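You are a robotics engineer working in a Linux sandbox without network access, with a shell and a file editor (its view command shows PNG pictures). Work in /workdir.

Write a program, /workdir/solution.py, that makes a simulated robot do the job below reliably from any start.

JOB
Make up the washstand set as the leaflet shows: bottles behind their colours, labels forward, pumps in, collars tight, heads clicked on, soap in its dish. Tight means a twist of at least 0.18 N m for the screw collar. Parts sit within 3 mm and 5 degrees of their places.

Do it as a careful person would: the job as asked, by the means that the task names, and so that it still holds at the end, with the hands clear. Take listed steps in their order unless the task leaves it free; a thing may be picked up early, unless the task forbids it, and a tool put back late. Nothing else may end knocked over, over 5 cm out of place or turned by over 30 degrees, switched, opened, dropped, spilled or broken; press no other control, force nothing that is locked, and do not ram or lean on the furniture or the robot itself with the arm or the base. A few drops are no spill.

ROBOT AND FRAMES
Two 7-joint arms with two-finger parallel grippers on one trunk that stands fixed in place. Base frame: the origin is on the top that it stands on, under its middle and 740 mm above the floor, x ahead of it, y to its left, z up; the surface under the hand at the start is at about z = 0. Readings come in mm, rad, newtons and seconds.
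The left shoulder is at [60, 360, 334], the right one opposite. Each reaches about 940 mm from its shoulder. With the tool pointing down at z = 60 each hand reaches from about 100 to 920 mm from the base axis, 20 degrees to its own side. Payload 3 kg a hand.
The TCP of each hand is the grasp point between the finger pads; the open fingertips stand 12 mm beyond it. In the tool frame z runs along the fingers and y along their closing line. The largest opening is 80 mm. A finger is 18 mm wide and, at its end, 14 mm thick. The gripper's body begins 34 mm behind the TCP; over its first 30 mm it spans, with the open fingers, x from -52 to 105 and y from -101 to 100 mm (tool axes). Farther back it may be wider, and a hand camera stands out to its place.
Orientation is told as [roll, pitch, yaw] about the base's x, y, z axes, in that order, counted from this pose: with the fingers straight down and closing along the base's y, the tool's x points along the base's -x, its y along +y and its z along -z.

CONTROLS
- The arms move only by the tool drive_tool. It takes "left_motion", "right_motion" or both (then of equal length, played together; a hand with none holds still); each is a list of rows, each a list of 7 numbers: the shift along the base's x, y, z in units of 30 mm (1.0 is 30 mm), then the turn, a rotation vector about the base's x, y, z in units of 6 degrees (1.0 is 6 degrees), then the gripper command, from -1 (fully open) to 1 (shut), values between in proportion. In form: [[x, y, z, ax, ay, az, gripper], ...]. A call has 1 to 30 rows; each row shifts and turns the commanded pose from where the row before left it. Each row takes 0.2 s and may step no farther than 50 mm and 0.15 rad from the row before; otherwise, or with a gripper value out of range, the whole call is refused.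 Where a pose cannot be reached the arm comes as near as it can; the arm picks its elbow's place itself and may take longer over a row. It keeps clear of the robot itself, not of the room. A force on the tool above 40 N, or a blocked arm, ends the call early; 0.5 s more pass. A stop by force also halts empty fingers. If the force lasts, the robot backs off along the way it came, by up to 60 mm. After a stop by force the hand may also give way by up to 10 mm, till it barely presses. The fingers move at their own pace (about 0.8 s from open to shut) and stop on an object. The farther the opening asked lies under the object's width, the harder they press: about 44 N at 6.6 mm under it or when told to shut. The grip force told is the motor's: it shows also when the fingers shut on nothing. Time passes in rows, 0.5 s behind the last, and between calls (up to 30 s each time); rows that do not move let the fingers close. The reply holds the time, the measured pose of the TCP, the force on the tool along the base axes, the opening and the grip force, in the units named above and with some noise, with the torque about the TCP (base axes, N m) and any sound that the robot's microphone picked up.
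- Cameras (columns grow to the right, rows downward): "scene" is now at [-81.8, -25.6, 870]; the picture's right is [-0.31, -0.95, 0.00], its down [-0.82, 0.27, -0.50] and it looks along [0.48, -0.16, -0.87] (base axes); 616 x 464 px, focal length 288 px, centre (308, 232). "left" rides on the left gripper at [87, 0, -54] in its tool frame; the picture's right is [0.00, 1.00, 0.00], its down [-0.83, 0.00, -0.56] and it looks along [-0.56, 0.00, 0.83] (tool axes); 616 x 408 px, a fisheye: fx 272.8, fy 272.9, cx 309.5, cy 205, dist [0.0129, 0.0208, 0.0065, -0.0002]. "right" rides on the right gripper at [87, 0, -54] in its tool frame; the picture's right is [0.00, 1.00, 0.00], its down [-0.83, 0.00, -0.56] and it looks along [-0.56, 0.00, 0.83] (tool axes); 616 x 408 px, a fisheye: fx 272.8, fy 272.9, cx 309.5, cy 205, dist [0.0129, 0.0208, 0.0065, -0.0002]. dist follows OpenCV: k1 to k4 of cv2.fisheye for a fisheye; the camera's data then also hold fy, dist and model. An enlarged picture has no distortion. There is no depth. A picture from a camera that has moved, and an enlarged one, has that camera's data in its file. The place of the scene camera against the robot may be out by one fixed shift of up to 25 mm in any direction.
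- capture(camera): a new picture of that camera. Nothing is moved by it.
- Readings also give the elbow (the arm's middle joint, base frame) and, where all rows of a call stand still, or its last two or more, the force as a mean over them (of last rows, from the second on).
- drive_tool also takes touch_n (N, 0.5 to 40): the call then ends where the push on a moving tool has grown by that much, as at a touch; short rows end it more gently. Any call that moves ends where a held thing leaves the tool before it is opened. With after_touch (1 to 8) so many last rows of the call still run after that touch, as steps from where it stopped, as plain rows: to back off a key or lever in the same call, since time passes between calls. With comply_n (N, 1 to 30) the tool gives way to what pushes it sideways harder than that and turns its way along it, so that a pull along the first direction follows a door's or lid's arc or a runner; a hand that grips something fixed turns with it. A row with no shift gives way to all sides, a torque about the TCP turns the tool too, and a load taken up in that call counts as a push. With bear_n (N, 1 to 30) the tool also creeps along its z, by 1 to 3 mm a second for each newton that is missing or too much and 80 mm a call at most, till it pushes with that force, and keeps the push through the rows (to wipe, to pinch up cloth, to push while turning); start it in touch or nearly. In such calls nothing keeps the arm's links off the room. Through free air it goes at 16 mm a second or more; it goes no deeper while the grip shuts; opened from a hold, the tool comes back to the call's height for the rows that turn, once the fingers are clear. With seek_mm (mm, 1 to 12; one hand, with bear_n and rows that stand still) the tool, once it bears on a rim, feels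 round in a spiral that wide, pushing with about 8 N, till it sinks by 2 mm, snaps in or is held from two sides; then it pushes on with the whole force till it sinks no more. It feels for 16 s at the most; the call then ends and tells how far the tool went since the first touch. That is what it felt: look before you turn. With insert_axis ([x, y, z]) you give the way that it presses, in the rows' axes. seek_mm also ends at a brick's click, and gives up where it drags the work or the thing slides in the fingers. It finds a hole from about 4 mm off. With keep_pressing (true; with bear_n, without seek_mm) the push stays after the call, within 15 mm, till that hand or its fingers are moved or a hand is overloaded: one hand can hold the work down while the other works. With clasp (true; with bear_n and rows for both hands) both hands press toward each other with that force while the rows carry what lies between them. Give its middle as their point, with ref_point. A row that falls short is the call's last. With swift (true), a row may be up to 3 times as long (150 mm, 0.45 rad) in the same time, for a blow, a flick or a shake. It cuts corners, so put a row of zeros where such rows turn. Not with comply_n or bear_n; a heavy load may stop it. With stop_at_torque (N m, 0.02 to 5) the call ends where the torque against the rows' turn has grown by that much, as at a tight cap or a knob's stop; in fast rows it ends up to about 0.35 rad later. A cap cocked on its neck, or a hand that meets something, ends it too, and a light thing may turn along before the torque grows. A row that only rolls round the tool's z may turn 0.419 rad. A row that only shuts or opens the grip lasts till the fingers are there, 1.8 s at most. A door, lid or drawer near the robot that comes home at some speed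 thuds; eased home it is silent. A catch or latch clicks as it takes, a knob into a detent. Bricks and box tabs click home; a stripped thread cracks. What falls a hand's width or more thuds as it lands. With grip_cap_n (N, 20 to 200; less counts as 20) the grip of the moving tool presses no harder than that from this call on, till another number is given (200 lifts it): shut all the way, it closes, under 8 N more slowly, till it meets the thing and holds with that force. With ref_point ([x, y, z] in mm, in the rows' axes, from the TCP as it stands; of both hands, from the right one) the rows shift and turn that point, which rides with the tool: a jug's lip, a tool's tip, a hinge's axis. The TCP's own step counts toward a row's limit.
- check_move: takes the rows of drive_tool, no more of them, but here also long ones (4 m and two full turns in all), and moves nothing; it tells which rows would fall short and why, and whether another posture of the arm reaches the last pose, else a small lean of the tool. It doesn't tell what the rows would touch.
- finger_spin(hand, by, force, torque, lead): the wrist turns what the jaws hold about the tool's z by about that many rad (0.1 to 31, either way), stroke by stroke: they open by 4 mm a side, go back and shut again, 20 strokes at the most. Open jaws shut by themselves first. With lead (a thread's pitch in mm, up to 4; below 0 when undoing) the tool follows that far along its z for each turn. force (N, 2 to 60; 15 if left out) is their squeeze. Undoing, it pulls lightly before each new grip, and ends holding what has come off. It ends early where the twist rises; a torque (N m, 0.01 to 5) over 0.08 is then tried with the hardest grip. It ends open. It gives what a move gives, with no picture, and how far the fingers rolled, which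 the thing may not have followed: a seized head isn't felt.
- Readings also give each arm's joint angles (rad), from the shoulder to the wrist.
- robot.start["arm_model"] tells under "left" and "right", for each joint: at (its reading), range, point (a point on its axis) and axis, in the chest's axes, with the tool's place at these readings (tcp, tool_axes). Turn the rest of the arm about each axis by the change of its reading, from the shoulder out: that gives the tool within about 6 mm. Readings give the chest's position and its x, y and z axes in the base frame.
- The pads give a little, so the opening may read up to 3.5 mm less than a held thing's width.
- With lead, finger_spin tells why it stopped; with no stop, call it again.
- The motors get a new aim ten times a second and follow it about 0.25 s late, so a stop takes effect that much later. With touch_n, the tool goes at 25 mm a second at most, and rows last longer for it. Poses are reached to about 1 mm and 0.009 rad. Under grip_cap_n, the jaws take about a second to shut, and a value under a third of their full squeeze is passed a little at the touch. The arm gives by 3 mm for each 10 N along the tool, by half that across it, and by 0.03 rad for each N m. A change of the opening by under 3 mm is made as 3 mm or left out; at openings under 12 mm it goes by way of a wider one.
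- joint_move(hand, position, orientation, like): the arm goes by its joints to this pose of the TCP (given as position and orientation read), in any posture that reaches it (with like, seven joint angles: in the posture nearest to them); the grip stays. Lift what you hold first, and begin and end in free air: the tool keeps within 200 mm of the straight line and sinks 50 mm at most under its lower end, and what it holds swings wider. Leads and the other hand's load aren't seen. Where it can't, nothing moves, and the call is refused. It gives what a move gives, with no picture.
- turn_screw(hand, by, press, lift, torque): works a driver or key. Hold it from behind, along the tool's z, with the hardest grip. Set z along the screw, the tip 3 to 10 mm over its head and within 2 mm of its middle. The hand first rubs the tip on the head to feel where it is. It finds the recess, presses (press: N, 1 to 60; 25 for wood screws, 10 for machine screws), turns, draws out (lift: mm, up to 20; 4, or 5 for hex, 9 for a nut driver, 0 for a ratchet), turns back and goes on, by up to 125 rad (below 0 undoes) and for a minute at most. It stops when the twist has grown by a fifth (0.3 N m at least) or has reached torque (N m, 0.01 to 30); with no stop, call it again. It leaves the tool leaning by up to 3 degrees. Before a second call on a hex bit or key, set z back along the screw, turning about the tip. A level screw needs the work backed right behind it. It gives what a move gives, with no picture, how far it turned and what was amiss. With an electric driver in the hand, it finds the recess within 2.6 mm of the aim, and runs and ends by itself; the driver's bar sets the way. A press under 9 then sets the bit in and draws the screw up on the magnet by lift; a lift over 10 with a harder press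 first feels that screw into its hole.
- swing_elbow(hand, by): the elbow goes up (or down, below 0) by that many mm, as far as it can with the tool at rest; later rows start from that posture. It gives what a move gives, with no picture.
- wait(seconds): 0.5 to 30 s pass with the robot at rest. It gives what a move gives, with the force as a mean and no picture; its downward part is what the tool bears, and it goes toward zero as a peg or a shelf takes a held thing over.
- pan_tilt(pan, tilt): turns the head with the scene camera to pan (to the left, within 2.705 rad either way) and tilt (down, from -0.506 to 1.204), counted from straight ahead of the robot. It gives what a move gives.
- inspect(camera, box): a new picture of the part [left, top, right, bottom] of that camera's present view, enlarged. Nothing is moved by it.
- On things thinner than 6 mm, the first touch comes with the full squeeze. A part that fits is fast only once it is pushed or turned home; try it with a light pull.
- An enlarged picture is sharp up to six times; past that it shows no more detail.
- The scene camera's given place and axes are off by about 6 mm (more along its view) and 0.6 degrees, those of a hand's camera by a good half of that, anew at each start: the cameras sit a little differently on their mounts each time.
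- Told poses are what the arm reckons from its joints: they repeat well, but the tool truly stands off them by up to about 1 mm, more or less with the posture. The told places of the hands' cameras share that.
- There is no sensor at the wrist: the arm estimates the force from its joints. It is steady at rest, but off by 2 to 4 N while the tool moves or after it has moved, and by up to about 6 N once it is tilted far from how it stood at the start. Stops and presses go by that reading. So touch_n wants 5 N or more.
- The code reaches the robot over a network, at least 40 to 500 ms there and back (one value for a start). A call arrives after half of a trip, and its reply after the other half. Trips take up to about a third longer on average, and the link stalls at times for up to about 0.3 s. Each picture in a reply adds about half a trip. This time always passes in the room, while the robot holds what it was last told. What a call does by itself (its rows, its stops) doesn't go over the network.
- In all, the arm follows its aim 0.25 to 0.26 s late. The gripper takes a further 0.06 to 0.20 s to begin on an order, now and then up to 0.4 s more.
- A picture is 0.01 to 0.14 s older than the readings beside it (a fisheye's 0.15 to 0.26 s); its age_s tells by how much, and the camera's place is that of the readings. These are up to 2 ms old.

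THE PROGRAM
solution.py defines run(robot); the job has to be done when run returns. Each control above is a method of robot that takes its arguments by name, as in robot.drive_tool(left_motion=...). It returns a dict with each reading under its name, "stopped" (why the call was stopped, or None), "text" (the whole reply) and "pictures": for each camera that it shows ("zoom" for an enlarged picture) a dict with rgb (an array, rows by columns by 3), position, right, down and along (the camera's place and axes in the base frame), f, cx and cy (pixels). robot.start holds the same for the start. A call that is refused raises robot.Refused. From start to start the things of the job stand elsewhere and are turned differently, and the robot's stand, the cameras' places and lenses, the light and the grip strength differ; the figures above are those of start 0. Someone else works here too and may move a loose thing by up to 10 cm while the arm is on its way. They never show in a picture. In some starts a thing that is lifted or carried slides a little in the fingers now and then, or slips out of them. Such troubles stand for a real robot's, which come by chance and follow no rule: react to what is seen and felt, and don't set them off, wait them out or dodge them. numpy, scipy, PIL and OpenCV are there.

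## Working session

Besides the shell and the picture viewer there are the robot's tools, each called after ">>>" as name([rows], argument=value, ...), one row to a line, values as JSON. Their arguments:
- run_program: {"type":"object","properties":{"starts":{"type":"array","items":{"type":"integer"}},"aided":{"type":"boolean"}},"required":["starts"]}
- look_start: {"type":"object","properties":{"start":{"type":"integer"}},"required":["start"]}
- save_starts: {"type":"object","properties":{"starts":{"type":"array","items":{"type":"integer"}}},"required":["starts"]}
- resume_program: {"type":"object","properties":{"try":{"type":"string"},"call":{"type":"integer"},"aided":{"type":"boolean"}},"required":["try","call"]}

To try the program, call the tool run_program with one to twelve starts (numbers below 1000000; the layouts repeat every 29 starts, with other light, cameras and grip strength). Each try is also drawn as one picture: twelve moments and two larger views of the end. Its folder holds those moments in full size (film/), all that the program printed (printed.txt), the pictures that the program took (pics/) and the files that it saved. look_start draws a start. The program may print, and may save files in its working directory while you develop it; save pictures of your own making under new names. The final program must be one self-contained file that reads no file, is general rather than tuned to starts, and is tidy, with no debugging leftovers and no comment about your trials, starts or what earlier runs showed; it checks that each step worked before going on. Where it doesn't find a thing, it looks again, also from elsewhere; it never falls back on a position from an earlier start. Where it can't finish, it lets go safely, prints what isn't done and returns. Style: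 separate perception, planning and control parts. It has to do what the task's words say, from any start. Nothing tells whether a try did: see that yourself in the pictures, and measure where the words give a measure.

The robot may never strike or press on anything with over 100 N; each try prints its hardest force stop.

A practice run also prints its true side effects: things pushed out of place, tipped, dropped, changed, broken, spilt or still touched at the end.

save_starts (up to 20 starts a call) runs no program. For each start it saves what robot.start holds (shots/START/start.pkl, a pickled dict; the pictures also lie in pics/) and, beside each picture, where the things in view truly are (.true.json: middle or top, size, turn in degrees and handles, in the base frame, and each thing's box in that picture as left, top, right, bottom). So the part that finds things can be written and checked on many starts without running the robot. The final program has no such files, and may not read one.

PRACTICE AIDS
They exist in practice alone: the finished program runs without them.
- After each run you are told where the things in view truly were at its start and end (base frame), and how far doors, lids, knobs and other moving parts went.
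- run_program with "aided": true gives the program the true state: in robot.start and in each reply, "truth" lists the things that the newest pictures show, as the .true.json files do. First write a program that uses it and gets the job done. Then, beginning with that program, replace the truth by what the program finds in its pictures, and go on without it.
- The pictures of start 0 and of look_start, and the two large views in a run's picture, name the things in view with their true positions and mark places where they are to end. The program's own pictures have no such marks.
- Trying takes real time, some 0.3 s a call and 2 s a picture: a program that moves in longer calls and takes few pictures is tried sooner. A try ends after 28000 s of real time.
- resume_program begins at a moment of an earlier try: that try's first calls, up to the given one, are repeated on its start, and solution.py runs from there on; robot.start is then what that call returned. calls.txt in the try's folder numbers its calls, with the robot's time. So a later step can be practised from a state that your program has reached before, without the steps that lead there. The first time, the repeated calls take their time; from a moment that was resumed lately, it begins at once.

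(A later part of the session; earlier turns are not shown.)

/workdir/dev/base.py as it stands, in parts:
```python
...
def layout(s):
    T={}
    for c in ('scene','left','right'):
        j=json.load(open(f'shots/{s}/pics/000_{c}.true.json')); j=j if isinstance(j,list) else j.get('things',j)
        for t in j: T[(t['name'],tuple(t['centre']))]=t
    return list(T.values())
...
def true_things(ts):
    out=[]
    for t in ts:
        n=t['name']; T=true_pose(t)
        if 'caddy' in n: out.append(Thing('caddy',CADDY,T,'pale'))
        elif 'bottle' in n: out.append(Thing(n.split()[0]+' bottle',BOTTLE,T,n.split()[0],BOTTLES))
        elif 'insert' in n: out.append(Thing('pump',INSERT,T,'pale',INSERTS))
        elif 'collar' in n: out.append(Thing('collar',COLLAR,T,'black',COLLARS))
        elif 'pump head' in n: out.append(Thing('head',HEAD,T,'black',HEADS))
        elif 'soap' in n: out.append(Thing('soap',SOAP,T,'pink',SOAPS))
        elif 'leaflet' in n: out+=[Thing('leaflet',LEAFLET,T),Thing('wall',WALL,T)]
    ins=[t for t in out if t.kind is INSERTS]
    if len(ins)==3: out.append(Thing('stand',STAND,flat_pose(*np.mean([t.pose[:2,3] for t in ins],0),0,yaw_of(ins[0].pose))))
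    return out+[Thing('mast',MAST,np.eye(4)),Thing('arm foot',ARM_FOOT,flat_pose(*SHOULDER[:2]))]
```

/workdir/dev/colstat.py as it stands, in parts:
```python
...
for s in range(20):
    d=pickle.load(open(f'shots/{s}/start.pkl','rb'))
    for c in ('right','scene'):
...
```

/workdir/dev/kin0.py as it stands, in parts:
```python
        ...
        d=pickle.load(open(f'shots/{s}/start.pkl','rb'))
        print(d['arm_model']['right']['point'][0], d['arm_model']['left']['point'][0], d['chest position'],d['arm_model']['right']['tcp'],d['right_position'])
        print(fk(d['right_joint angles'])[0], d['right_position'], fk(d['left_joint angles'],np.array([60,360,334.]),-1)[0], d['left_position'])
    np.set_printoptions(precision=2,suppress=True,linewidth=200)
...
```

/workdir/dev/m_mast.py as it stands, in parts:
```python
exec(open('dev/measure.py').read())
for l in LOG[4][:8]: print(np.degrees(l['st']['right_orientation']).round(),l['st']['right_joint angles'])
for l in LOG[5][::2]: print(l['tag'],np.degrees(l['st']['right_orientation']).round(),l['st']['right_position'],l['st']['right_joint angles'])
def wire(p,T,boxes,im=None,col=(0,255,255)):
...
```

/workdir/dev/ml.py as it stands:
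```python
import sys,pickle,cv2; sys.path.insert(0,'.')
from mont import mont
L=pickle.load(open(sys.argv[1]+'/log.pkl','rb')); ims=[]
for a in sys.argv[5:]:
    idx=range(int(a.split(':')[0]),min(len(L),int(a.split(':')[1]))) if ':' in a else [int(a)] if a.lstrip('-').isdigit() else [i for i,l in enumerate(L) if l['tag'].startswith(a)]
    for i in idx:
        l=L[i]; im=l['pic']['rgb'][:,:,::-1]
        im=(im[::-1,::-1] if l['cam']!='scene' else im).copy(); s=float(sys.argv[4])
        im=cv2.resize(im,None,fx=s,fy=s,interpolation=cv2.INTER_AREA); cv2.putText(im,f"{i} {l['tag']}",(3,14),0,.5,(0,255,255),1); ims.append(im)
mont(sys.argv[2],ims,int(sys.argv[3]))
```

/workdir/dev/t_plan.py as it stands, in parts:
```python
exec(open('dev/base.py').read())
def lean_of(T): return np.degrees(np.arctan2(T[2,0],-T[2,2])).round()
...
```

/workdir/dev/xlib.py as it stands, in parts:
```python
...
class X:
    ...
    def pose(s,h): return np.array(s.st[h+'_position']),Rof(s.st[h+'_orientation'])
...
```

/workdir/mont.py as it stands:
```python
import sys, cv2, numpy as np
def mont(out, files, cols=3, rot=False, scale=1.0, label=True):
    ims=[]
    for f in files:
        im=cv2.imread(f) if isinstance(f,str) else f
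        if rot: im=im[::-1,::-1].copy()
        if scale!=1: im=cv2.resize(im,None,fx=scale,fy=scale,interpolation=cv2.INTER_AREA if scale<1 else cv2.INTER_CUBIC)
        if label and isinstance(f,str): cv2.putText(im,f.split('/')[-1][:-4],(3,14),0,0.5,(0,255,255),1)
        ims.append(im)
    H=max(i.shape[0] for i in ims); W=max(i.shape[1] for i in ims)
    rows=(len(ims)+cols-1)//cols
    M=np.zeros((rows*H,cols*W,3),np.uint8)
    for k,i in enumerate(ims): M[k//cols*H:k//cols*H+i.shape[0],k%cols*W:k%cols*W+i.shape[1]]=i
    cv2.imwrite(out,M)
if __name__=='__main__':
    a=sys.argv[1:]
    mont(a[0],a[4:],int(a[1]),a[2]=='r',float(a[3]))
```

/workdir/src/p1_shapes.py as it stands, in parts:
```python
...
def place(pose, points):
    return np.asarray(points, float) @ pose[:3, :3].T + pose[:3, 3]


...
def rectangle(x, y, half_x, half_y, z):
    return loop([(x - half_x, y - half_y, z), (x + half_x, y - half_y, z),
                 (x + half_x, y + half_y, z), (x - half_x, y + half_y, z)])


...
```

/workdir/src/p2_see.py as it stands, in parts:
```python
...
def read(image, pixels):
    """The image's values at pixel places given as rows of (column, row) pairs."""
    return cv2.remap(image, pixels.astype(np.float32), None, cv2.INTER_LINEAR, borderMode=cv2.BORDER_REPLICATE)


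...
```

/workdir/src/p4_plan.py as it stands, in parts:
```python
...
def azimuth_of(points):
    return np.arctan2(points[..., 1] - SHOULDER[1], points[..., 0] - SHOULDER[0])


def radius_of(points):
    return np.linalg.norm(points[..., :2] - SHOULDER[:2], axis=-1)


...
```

View /workdir/start0/pics/000_scene.png

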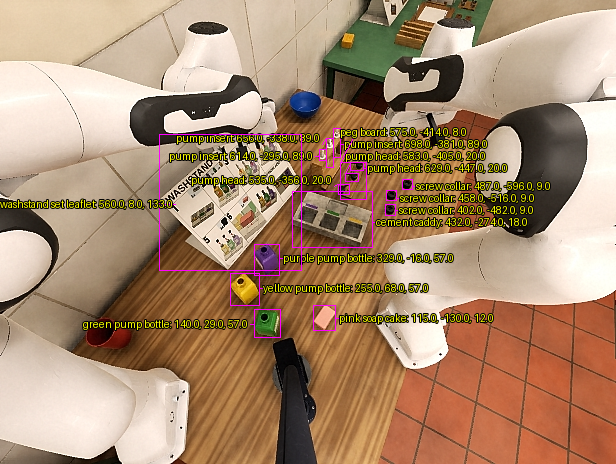

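```bash
cd /workdir; cat > dev/t_lay.py <<'E'
exec(open('dev/base.py').read())
import collections
R=collections.defaultdict(list)
ims=[]
for s in range(20):
    ts=layout(s); th=true_things(ts)
    im=np.full((300,400,3),255,np.uint8)
    def px(P): return np.stack([200-(P[:,1]+150)/3.6,285-(P[:,0]+100)/3.6],1).round().astype(np.int32)
    for t in th:
        if t.name in('wall',): continue
        if t.name not in('mast','arm foot'): R[t.name.split()[-1]].append((radius_of(t.pose[:3,3]),np.degrees(azimuth_of(t.pose[:3,3])),*t.pose[:2,3]))
        b=t.shape.bounds if t.name!='mast' else t.shape.boxes[0]
        P=place(t.pose,[(b[0,0],b[0,1],0),(b[1,0],b[0,1],0),(b[1,0],b[1,1],0),(b[0,0],b[1,1],0)])
        col={'yellow':(0,200,220),'green':(0,160,0),'purple':(160,0,120),'pink':(170,150,255),'black':(0,0,0),'pale':(150,120,90)}.get(t.colour,(120,120,120))
        cv2.polylines(im,[px(P)],True,col,1); 
        if t.name in('caddy','leaflet'): cv2.line(im,*map(tuple,px(P[:2]).tolist()),(0,0,255),2)
    cv2.putText(im,str(s),(3,14),0,.5,(0,0,0),1); cv2.rectangle(im,(0,0),(399,299),(0,0,0)); ims.append(im)
mont('tmp/lay.png',ims,5)
for k,v in R.items(): v=np.array(v); print(k,len(v),'r',v[:,0].min().round(),v[:,0].max().round(),'az',v[:,1].min().round(),v[:,1].max().round(),'x',v[:,2].min().round(),v[:,2].max().round(),'y',v[:,3].min().round(),v[:,3].max().round())
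for s in range(20):
    st=pickle.load(open(f'shots/{s}/start.pkl','rb')); print(s,st['left_position'],np.degrees(st['left_orientation']).round(),st['right_position'],np.degrees(st['right_orientation']).round(),st['head pan, tilt'],st['chest position'])
E
python3 dev/t_lay.py
```

```text
caddy 20 r 261.0 414.0 az 13.0 41.0 x 284.0 440.0 y -279.0 -91.0
bottle 60 r 204.0 592.0 az 45.0 93.0 x 48.0 452.0 y -160.0 154.0
pump 60 r 339.0 679.0 az -36.0 18.0 x 377.0 738.0 y -619.0 -198.0
soap 20 r 199.0 553.0 az -19.0 102.0 x 17.0 419.0 y -430.0 113.0
collar 60 r 118.0 610.0 az -90.0 17.0 x 62.0 638.0 y -620.0 -281.0
head 60 r 250.0 629.0 az -57.0 8.0 x 247.0 680.0 y -642.0 -308.0
leaflet 20 r 531.0 671.0 az 6.0 49.0 x 485.0 657.0 y -304.0 135.0
stand 20 r 371.0 635.0 az -29.0 14.0 x 384.0 691.0 y -559.0 -215.0
0 [528.4, -29.7, 321.3] [0. 0. 0.] [448.9, -494.9, 297.2] [0. 0. 0.] [-0.316, 1.045] [0.1, -0.1, 334.0]
1 [553.7, -57.2, 334.7] [0. 0. 0.] [408.7, -532.7, 277.5] [0. 0. 0.] [-0.417, 1.031] [-0.1, -0.1, 334.1]
2 [547.6, -88.4, 320.0] [0. 0. 0.] [367.7, -536.2, 278.8] [0. 0. 0.] [-0.396, 1.044] [0.1, -0.1, 334.1]
3 [526.4, -12.4, 272.7] [0. 0. 0.] [333.5, -510.0, 301.2] [ 0.  0. -0.] [-0.288, 1.089] [-0.1, 0.1, 333.9]
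4 [588.6, -10.4, 347.1] [0. 0. 0.] [351.5, -498.9, 331.4] [-0.  0.  0.] [-0.353, 1.049] [-0.0, 0.2, 334.0]
5 [553.4, -84.9, 297.9] [0. 0. 0.] [359.7, -393.7, 286.7] [0. 0. 0.] [-0.328, 1.019] [-0.2, -0.1, 334.1]
6 [641.7, 20.2, 363.4] [0. 0. 0.] [417.9, -510.9, 303.8] [0. 0. 0.] [-0.127, 1.084] [0.1, -0.1, 334.0]
7 [521.3, -26.8, 318.6] [0. 0. 0.] [341.3, -408.2, 326.2] [0. 0. 0.] [-0.234, 1.096] [0.2, 0.0, 334.1]
8 [476.7, -89.8, 379.0] [0. 0. 0.] [473.5, -489.8, 299.1] [0. 0. 0.] [-0.307, 1.028] [-0.2, -0.2, 334.2]
9 [551.3, -16.2, 289.7] [0. 0. 0.] [364.4, -451.0, 284.4] [0. 0. 0.] [-0.337, 1.038] [0.1, -0.1, 333.7]
10 [554.0, -50.6, 378.5] [-0.  0.  0.] [435.0, -538.3, 327.6] [0. 0. 0.] [-0.356, 1.028] [-0.2, 0.0, 333.8]
11 [552.3, -91.1, 279.3] [0. 0. 0.] [370.3, -447.0, 349.5] [0. 0. 0.] [-0.469, 1.066] [0.0, -0.0, 333.8]
12 [558.4, -40.3, 356.3] [0. 0. 0.] [370.8, -553.6, 374.4] [ 0. -0.  0.] [-0.435, 1.108] [-0.2, -0.0, 334.1]
13 [485.1, -5.4, 272.8] [0. 0. 0.] [365.5, -488.2, 271.4] [0. 0. 0.] [-0.452, 1.061] [-0.1, 0.0, 334.0]
14 [557.9, -46.0, 321.6] [0. 0. 0.] [395.2, -545.8, 378.4] [0. 0. 0.] [-0.421, 1.035] [0.0, -0.1, 333.9]
15 [475.8, -93.9, 373.6] [0. 0. 0.] [68.0, -780.0, 325.2] [0. 0. 0.] [-0.759, 1.072] [-0.1, 0.0, 334.0]
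16 [550.5, -104.8, 291.2] [ 0. -0.  0.] [310.9, -429.2, 377.0] [0. 0. 0.] [-0.29, 1.028] [-0.0, -0.0, 334.0]
17 [554.9, -75.2, 268.9] [0. 0. 0.] [192.4, -758.6, 284.8] [0. 0. 0.] [-0.407, 1.072] [-0.1, -0.2, 334.0]
18 [475.5, -95.8, 342.6] [ 0. -0.  0.] [360.3, -443.1, 296.0] [0. 0. 0.] [-0.131, 1.077] [-0.2, 0.1, 334.0]
19 [485.7, -9.6, 320.4] [-0. -0.  0.] [359.0, -456.7, 316.4] [0. 0. 0.] [-0.258, 1.047] [-0.0, 0.0, 334.0]
```

View /workdir/tmp/lay.png

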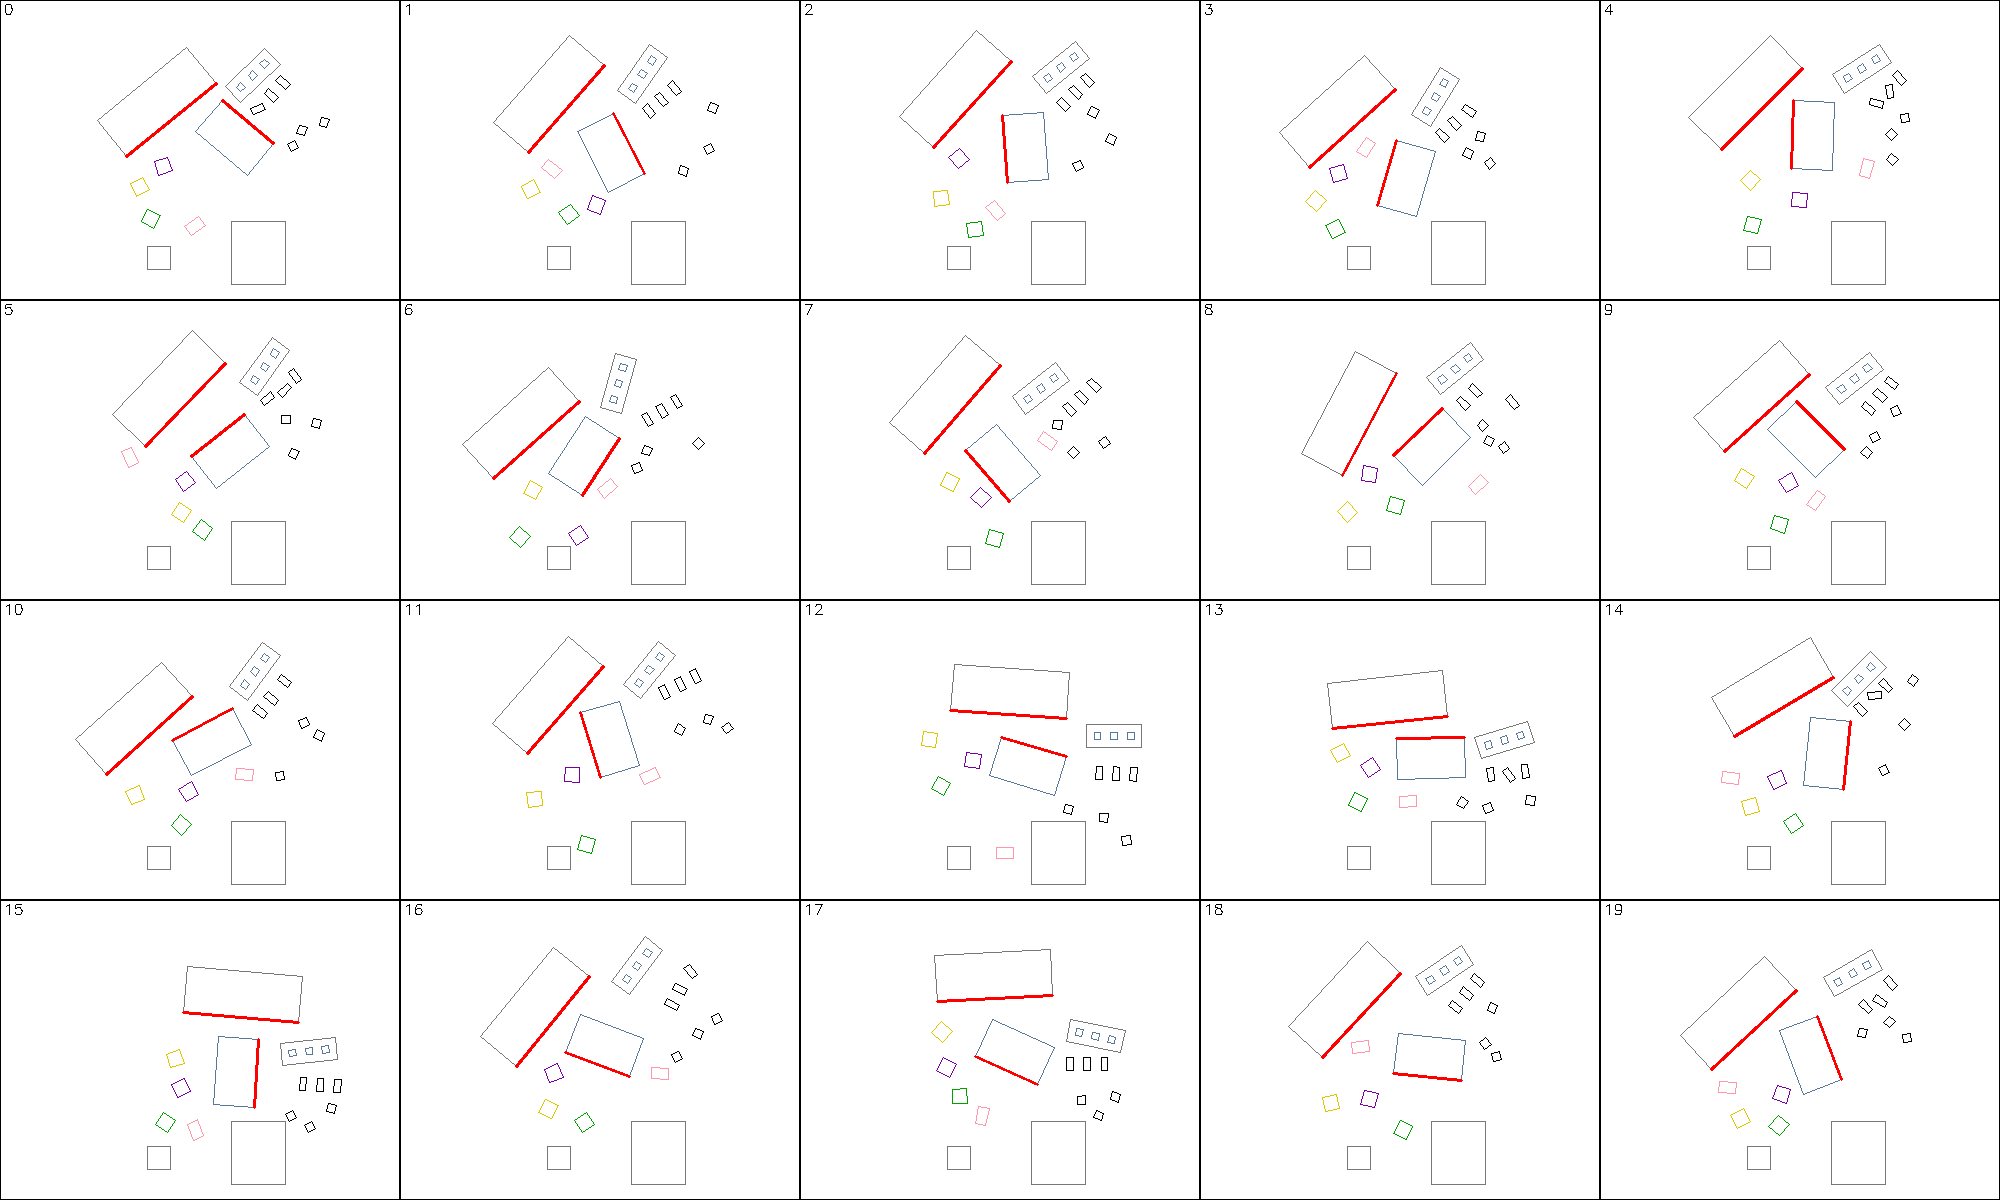

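```bash
cd /workdir; grep -n -E "^(touch|press|push)|truth" runs/008_start0/printed.txt | sed -n 1,60p | cut -c1-220; grep -n -i -E "sound|click|heard" runs/*/printed.txt runs/*/calls.txt | head; sed -n 1,12p runs/008_start0/calls.txt | cut -c1-250; ls runs/008_start0 runs/008_start0/film
```

```text
8:   truth [([354.0, -313.0, 124.0], -99.0, 0)] [([354.0, -313.0, 69.0], 49.0, 0)] [([354.0, -312.0, 90.0], -122.0, 0)] []
14:   truth [([354.0, -313.0, 123.0], 171.0, 0)] [([354.0, -313.0, 69.0], 48.0, 0)] [([354.0, -313.0, 90.0], -122.0, 0)] []
20:   truth [([354.0, -313.0, 123.0], 81.0, 0)] [([354.0, -313.0, 69.0], 48.0, 0)] [([354.0, -313.0, 90.0], -122.0, 0)] []
26:   truth [([355.0, -313.0, 122.0], -9.0, 0)] [([355.0, -313.0, 69.0], 50.0, 0)] [([355.0, -312.0, 90.0], -121.0, 0)] []
32:   truth [([355.0, -313.0, 121.0], -100.0, 0)] [([355.0, -313.0, 69.0], 49.0, 0)] [([355.0, -313.0, 90.0], -120.0, 0)] []
38:   truth [([354.0, -313.0, 121.0], -143.0, 0)] [([354.0, -313.0, 69.0], 49.0, 0)] [([354.0, -313.0, 89.0], -121.0, 0)] []
44:   truth [([354.0, -313.0, 121.0], -145.0, 0)] [([354.0, -313.0, 69.0], 48.0, 0)] [([354.0, -313.0, 89.0], -122.0, 0)] []
57:   truth [([457.0, -190.0, 121.0], 170.0, 0)] [([457.0, -190.0, 69.0], 48.0, 0)] [([457.0, -191.0, 89.0], 135.0, 0)] [([466.0, -197.0, 178.0], 50.0, 0)]
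58:touch right [457.5, -189.6, 174.6] [0.1, 0.0, -39.8] F [1.0, -0.4, -1.5] T [-0.03, 0.17, 0.04] w 24.7 25.4 t 669.8 ["stopped in row 8 (right hand): the force on the tool changed by as much as was asked; the commanded 
59:   truth [([457.0, -189.0, 122.0], 171.0, 0)] [([457.0, -190.0, 69.0], 49.0, 0)] [([457.0, -190.0, 90.0], 136.0, 0)] [([467.0, -197.0, 167.0], 50.0, 0)]
60:press right [457.5, -189.5, 174.1] [0.1, 0.0, -39.8] F [1.1, -0.3, 0.1] T [-0.02, 0.18, -0.06] w 24.7 25.6 t 671.4 []
61:press right [457.8, -189.5, 174.0] [0.1, 0.0, -39.8] F [0.1, -0.8, 4.6] T [-0.03, 0.21, -0.04] w 24.7 25.9 t 672.7 []
62:press right [457.6, -189.3, 174.0] [0.1, -0.1, -39.8] F [0.5, -1.5, 7.1] T [-0.07, 0.22, -0.05] w 24.7 25.6 t 674.0 []
63:press right [457.8, -189.4, 173.9] [0.2, -0.1, -39.7] F [-2.3, -1.5, 9.9] T [-0.03, 0.03, -0.08] w 24.7 25.9 t 675.3 []
64:press right [457.8, -189.6, 173.9] [0.3, -0.1, -39.8] F [-2.5, -1.0, 12.3] T [-0.12, 0.02, -0.12] w 24.7 26.0 t 676.6 []
65:press right [458.2, -189.8, 173.7] [0.3, -0.1, -39.8] F [-3.2, -1.9, 16.6] T [-0.07, 0.09, -0.19] w 24.7 26.1 t 677.9 []
66:press right [458.5, -189.3, 173.3] [0.3, -0.2, -39.8] F [-3.1, -2.4, 19.5] T [-0.15, 0.2, -0.16] w 24.7 26.1 t 679.2 []
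67:press right [458.7, -189.6, 172.5] [0.3, -0.2, -39.8] F [-3.6, -2.4, 20.9] T [-0.09, 0.24, -0.16] w 24.7 26.1 t 680.5 []
68:press right [458.5, -189.7, 171.7] [0.3, -0.2, -39.8] F [-1.9, -4.2, 23.6] T [-0.01, 0.29, -0.18] w 24.7 25.6 t 681.8 []
69:press right [459.0, -189.6, 171.3] [0.3, -0.3, -39.8] F [-1.9, -4.4, 25.1] T [-0.05, 0.31, -0.14] w 24.8 26.1 t 683.1 []
70:press right [458.9, -189.9, 170.9] [0.4, -0.3, -39.8] F [-3.4, -4.4, 27.3] T [-0.05, 0.19, -0.14] w 24.8 26.1 t 684.4 []
71:press right [459.2, -190.0, 169.5] [0.5, -0.3, -39.8] F [-3.5, -4.0, 27.2] T [0.0, 0.17, -0.12] w 24.6 25.2 t 685.7 []
72:press right [459.3, -190.1, 167.8] [0.4, -0.3, -39.8] F [-3.7, -3.3, 28.6] T [-0.1, 0.2, -0.05] w 24.6 25.5 t 687.0 []
73:press right [459.5, -190.0, 167.8] [0.5, -0.3, -39.8] F [-4.5, -3.1, 30.5] T [-0.11, 0.2, -0.03] w 24.6 25.9 t 688.3 []
74:   truth [([458.0, -189.0, 121.0], 172.0, 0)] [([458.0, -190.0, 69.0], 50.0, 0)] [([459.0, -190.0, 89.0], 137.0, 0)] [([469.0, -197.0, 162.0], 51.0, 3)]
76:   truth [([458.0, -189.0, 121.0], 172.0, 0)] [([458.0, -190.0, 68.0], 50.0, 0)] [([458.0, -190.0, 89.0], 137.0, 0)] [([468.0, -197.0, 162.0], 51.0, 3)]
79:   truth [([458.0, -190.0, 121.0], 172.0, 0)] [([458.0, -190.0, 69.0], 50.0, 0)] [([458.0, -190.0, 89.0], 137.0, 0)] [([468.0, -198.0, 162.0], 51.0, 3)]
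92:   truth [] [] [] [([413.0, -258.0, 179.0], 50.0, 0)]
93:touch right [404.8, -252.1, 149.6] [0.0, -0.1, -39.9] F [0.2, 0.5, 0.0] T [0.03, 0.12, -0.05] w 24.4 44.4 t 717.0 []
94:   truth [] [] [] [([414.0, -259.0, 142.0], 50.0, 0)]
95:press right [404.8, -252.0, 148.7] [0.0, -0.1, -39.9] F [-0.1, 0.1, 0.0] T [0.0, 0.05, -0.01] w 24.4 43.4 t 718.6 []
96:press right [404.8, -252.0, 147.4] [0.0, -0.1, -39.9] F [-0.5, -0.4, 0.0] T [-0.06, 0.04, -0.11] w 24.4 43.7 t 719.9 []
97:press right [404.8, -251.9, 145.9] [0.0, -0.1, -39.9] F [-0.5, 0.2, 0.5] T [-0.18, -0.04, -0.02] w 24.4 44.0 t 721.2 []
98:press right [405.0, -251.7, 144.2] [0.0, -0.1, -39.9] F [-0.1, -0.9, -1.2] T [-0.09, 0.02, -0.06] w 24.4 44.3 t 722.5 []
99:press right [405.0, -252.1, 142.6] [0.0, -0.1, -39.9] F [0.1, -0.4, -0.3] T [-0.12, 0.02, -0.06] w 24.4 43.5 t 723.8 []
100:press right [405.2, -251.9, 141.2] [0.0, -0.1, -39.9] F [0.1, -0.2, 0.4] T [-0.13, -0.03, -0.09] w 24.4 44.1 t 725.1 []
101:press right [405.3, -251.8, 139.9] [0.2, -0.1, -39.9] F [0.0, -1.5, 2.0] T [0.15, -0.16, -0.06] w 24.4 44.1 t 726.4 []
102:press right [405.5, -251.6, 139.3] [0.6, -0.1, -39.8] F [-0.6, -1.0, 3.9] T [0.24, -0.23, 0.05] w 24.4 44.1 t 727.7 []
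103:press right [405.4, -251.7, 138.8] [0.9, -0.1, -39.8] F [-0.1, -0.8, 5.6] T [0.38, -0.3, 0.18] w 24.4 44.0 t 729.0 []
104:press right [406.0, -250.9, 138.4] [1.4, -0.2, -39.9] F [-1.6, -1.0, 8.4] T [0.54, -0.48, 0.16] w 24.4 43.9 t 730.3 []
105:press right [406.5, -250.9, 137.9] [1.8, -0.3, -39.8] F [-2.4, -1.2, 11.1] T [0.7, -0.62, 0.2] w 24.4 44.4 t 731.6 []
106:press right [407.1, -251.5, 137.5] [2.1, -0.4, -39.6] F [-2.4, -0.6, 12.9] T [0.69, -0.65, 0.18] w 24.4 44.4 t 732.9 []
107:press right [407.5, -250.8, 136.9] [2.5, -0.5, -39.6] F [-3.7, -0.6, 14.9] T [0.83, -0.76, 0.15] w 24.4 44.1 t 734.3 []
108:press right [407.3, -251.0, 136.4] [2.7, -0.6, -39.5] F [-4.6, -2.4, 16.8] T [1.19, -0.88, 0.18] w 24.4 44.2 t 735.5 []
109:   truth [] [] [] [([417.0, -258.0, 129.0], 51.0, 3)]
111:   truth [] [] [] [([414.0, -258.0, 131.0], 50.0, 1)]
114:   truth [] [] [] []
127:   truth [([354.0, -313.0, 121.0], -145.0, 0)] [([354.0, -313.0, 69.0], 48.0, 0)] [([354.0, -313.0, 89.0], -122.0, 0)] [([363.0, -321.0, 179.0], 50.0, 0)]
128:touch right [354.1, -313.2, 172.8] [0.1, -24.9, 109.8] F [1.1, 1.0, -0.6] T [-0.12, 0.11, 0.08] w 24.8 25.4 t 763.0 ["stopped in row 9 (right hand): the force on the tool changed by as much as was asked; the commande
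129:   truth [([355.0, -314.0, 121.0], -144.0, 0)] [([354.0, -314.0, 69.0], 49.0, 0)] [([355.0, -314.0, 90.0], -121.0, 0)] [([364.0, -322.0, 165.0], 50.0, 0)]
132:   truth [([354.0, -313.0, 121.0], -144.0, 0)] [([354.0, -313.0, 69.0], 49.0, 0)] [([354.0, -314.0, 89.0], -121.0, 0)] [([363.0, -321.0, 165.0], 50.0, 0)]
135:push right [354.7, -312.1, 187.0] [-0.2, -0.3, 110.0] F [1.2, -1.1, 1.2] T [0.09, 0.23, 0.0] w 0.0 31.5 t 773.4 ["stopped in row 14 (right hand): the force on the tool changed by as much as was asked; the commanded p
136:   truth [([354.0, -313.0, 121.0], -144.0, 0)] [([354.0, -313.0, 68.0], 49.0, 0)] [([355.0, -313.0, 89.0], -121.0, 0)] [([364.0, -321.0, 163.0], 50.0, 1)]
138:   truth [([354.0, -313.0, 121.0], -144.0, 0)] [([354.0, -313.0, 69.0], 49.0, 0)] [([355.0, -313.0, 89.0], -121.0, 0)] [([364.0, -321.0, 163.0], 50.0, 1)]
1 1.2 s drive_tool
2 3.9 s drive_tool
3 6.2 s drive_tool
4 8.7 s drive_tool
5 10.4 s drive_tool
6 10.6 s inspect
7 12.3 s drive_tool
8 14.7 s drive_tool
9 16.6 s drive_tool
10 16.8 s inspect
11 19.6 s drive_tool
12 21.3 s drive_tool
runs/008_start0:
calls.txt
film
film.png
log.pkl
pics
printed.txt
solution.py

runs/008_start0/film:
00_397s.png
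01_419s.png
02_441s.png
03_465s.png
04_531s.png
05_560s.png
06_624s.png
07_658s.png
08_694s.png
09_730s.png
10_770s.png
11_797s.png
```

```bash
cd /workdir; python3 dev/ml.py runs/004_start0 tmp/a.png 4 0.7 0:16; python3 - <<'E'
import pickle
for r in (4,5,6,7,8):
    L=pickle.load(open(f'/workdir/runs/00{r}_start0/log.pkl','rb')); print(r,[(i,l['tag']) for i,l in enumerate(L)])
print(L[-1]['st']['text'])
E
```

```text
4 [(0, 'caddy'), (1, 'caddy'), (2, 'caddy'), (3, 'caddy'), (4, 'caddy'), (5, 'caddy'), (6, 'caddy'), (7, 'caddy'), (8, 'fingers'), (9, 'fing80'), (10, 'fingA80'), (11, 'fingB80'), (12, 'fing40'), (13, 'fing0'), (14, 'fingC0'), (15, 'hand0'), (16, 'hand45'), (17, 'hand90'), (18, 'hand-90'), (19, 'mast'), (20, 'mast'), (21, 'mast')]
5 [(0, 'bottle'), (1, 'heldbottle'), (2, 'overpocket'), (3, 'placed'), (4, 'bottle'), (5, 'heldbottle'), (6, 'overpocket'), (7, 'placed'), (8, 'bottle'), (9, 'heldbottle'), (10, 'overpocket'), (11, 'placed'), (12, 'insert'), (13, 'heldinsert'), (14, 'overmouth'), (15, 'placed'), (16, 'insert'), (17, 'heldinsert'), (18, 'overmouth'), (19, 'placed'), (20, 'insert'), (21, 'heldinsert'), (22, 'overmouth'), (23, 'placed')]
6 [(0, ''), (1, 'collar'), (2, 'heldcollar'), (3, 'overstem'), (4, 'down'), (5, 'spun'), (6, 'spun'), (7, 'spun'), (8, 'placed'), (9, 'collar'), (10, 'heldcollar'), (11, 'overstem'), (12, 'down'), (13, 'turned'), (14, 'turned'), (15, 'placed'), (16, 'collar'), (17, 'heldcollar'), (18, 'overstem'), (19, 'down'), (20, 'spun'), (21, 'placed')]
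7 [(0, ''), (1, 's'), (2, 's'), (3, 's'), (4, 's'), (5, 's'), (6, 's'), (7, 's'), (8, 's'), (9, 's')]
8 [(0, ''), (1, 's'), (2, 's'), (3, 's'), (4, 's'), (5, 's'), (6, 's'), (7, 's'), (8, 'head'), (9, 'heldhead'), (10, 's'), (11, 's'), (12, 's'), (13, 's'), (14, 's'), (15, 'head'), (16, 'heldhead'), (17, 's'), (18, 's'), (19, 's'), (20, 's'), (21, 's'), (22, 'head'), (23, 'heldhead'), (24, 's'), (25, 's'), (26, 's'), (27, 's'), (28, 's'), (29, 'soap'), (30, 'heldsoap')]
1.79 times; it has an f, cx and cy of its own
```

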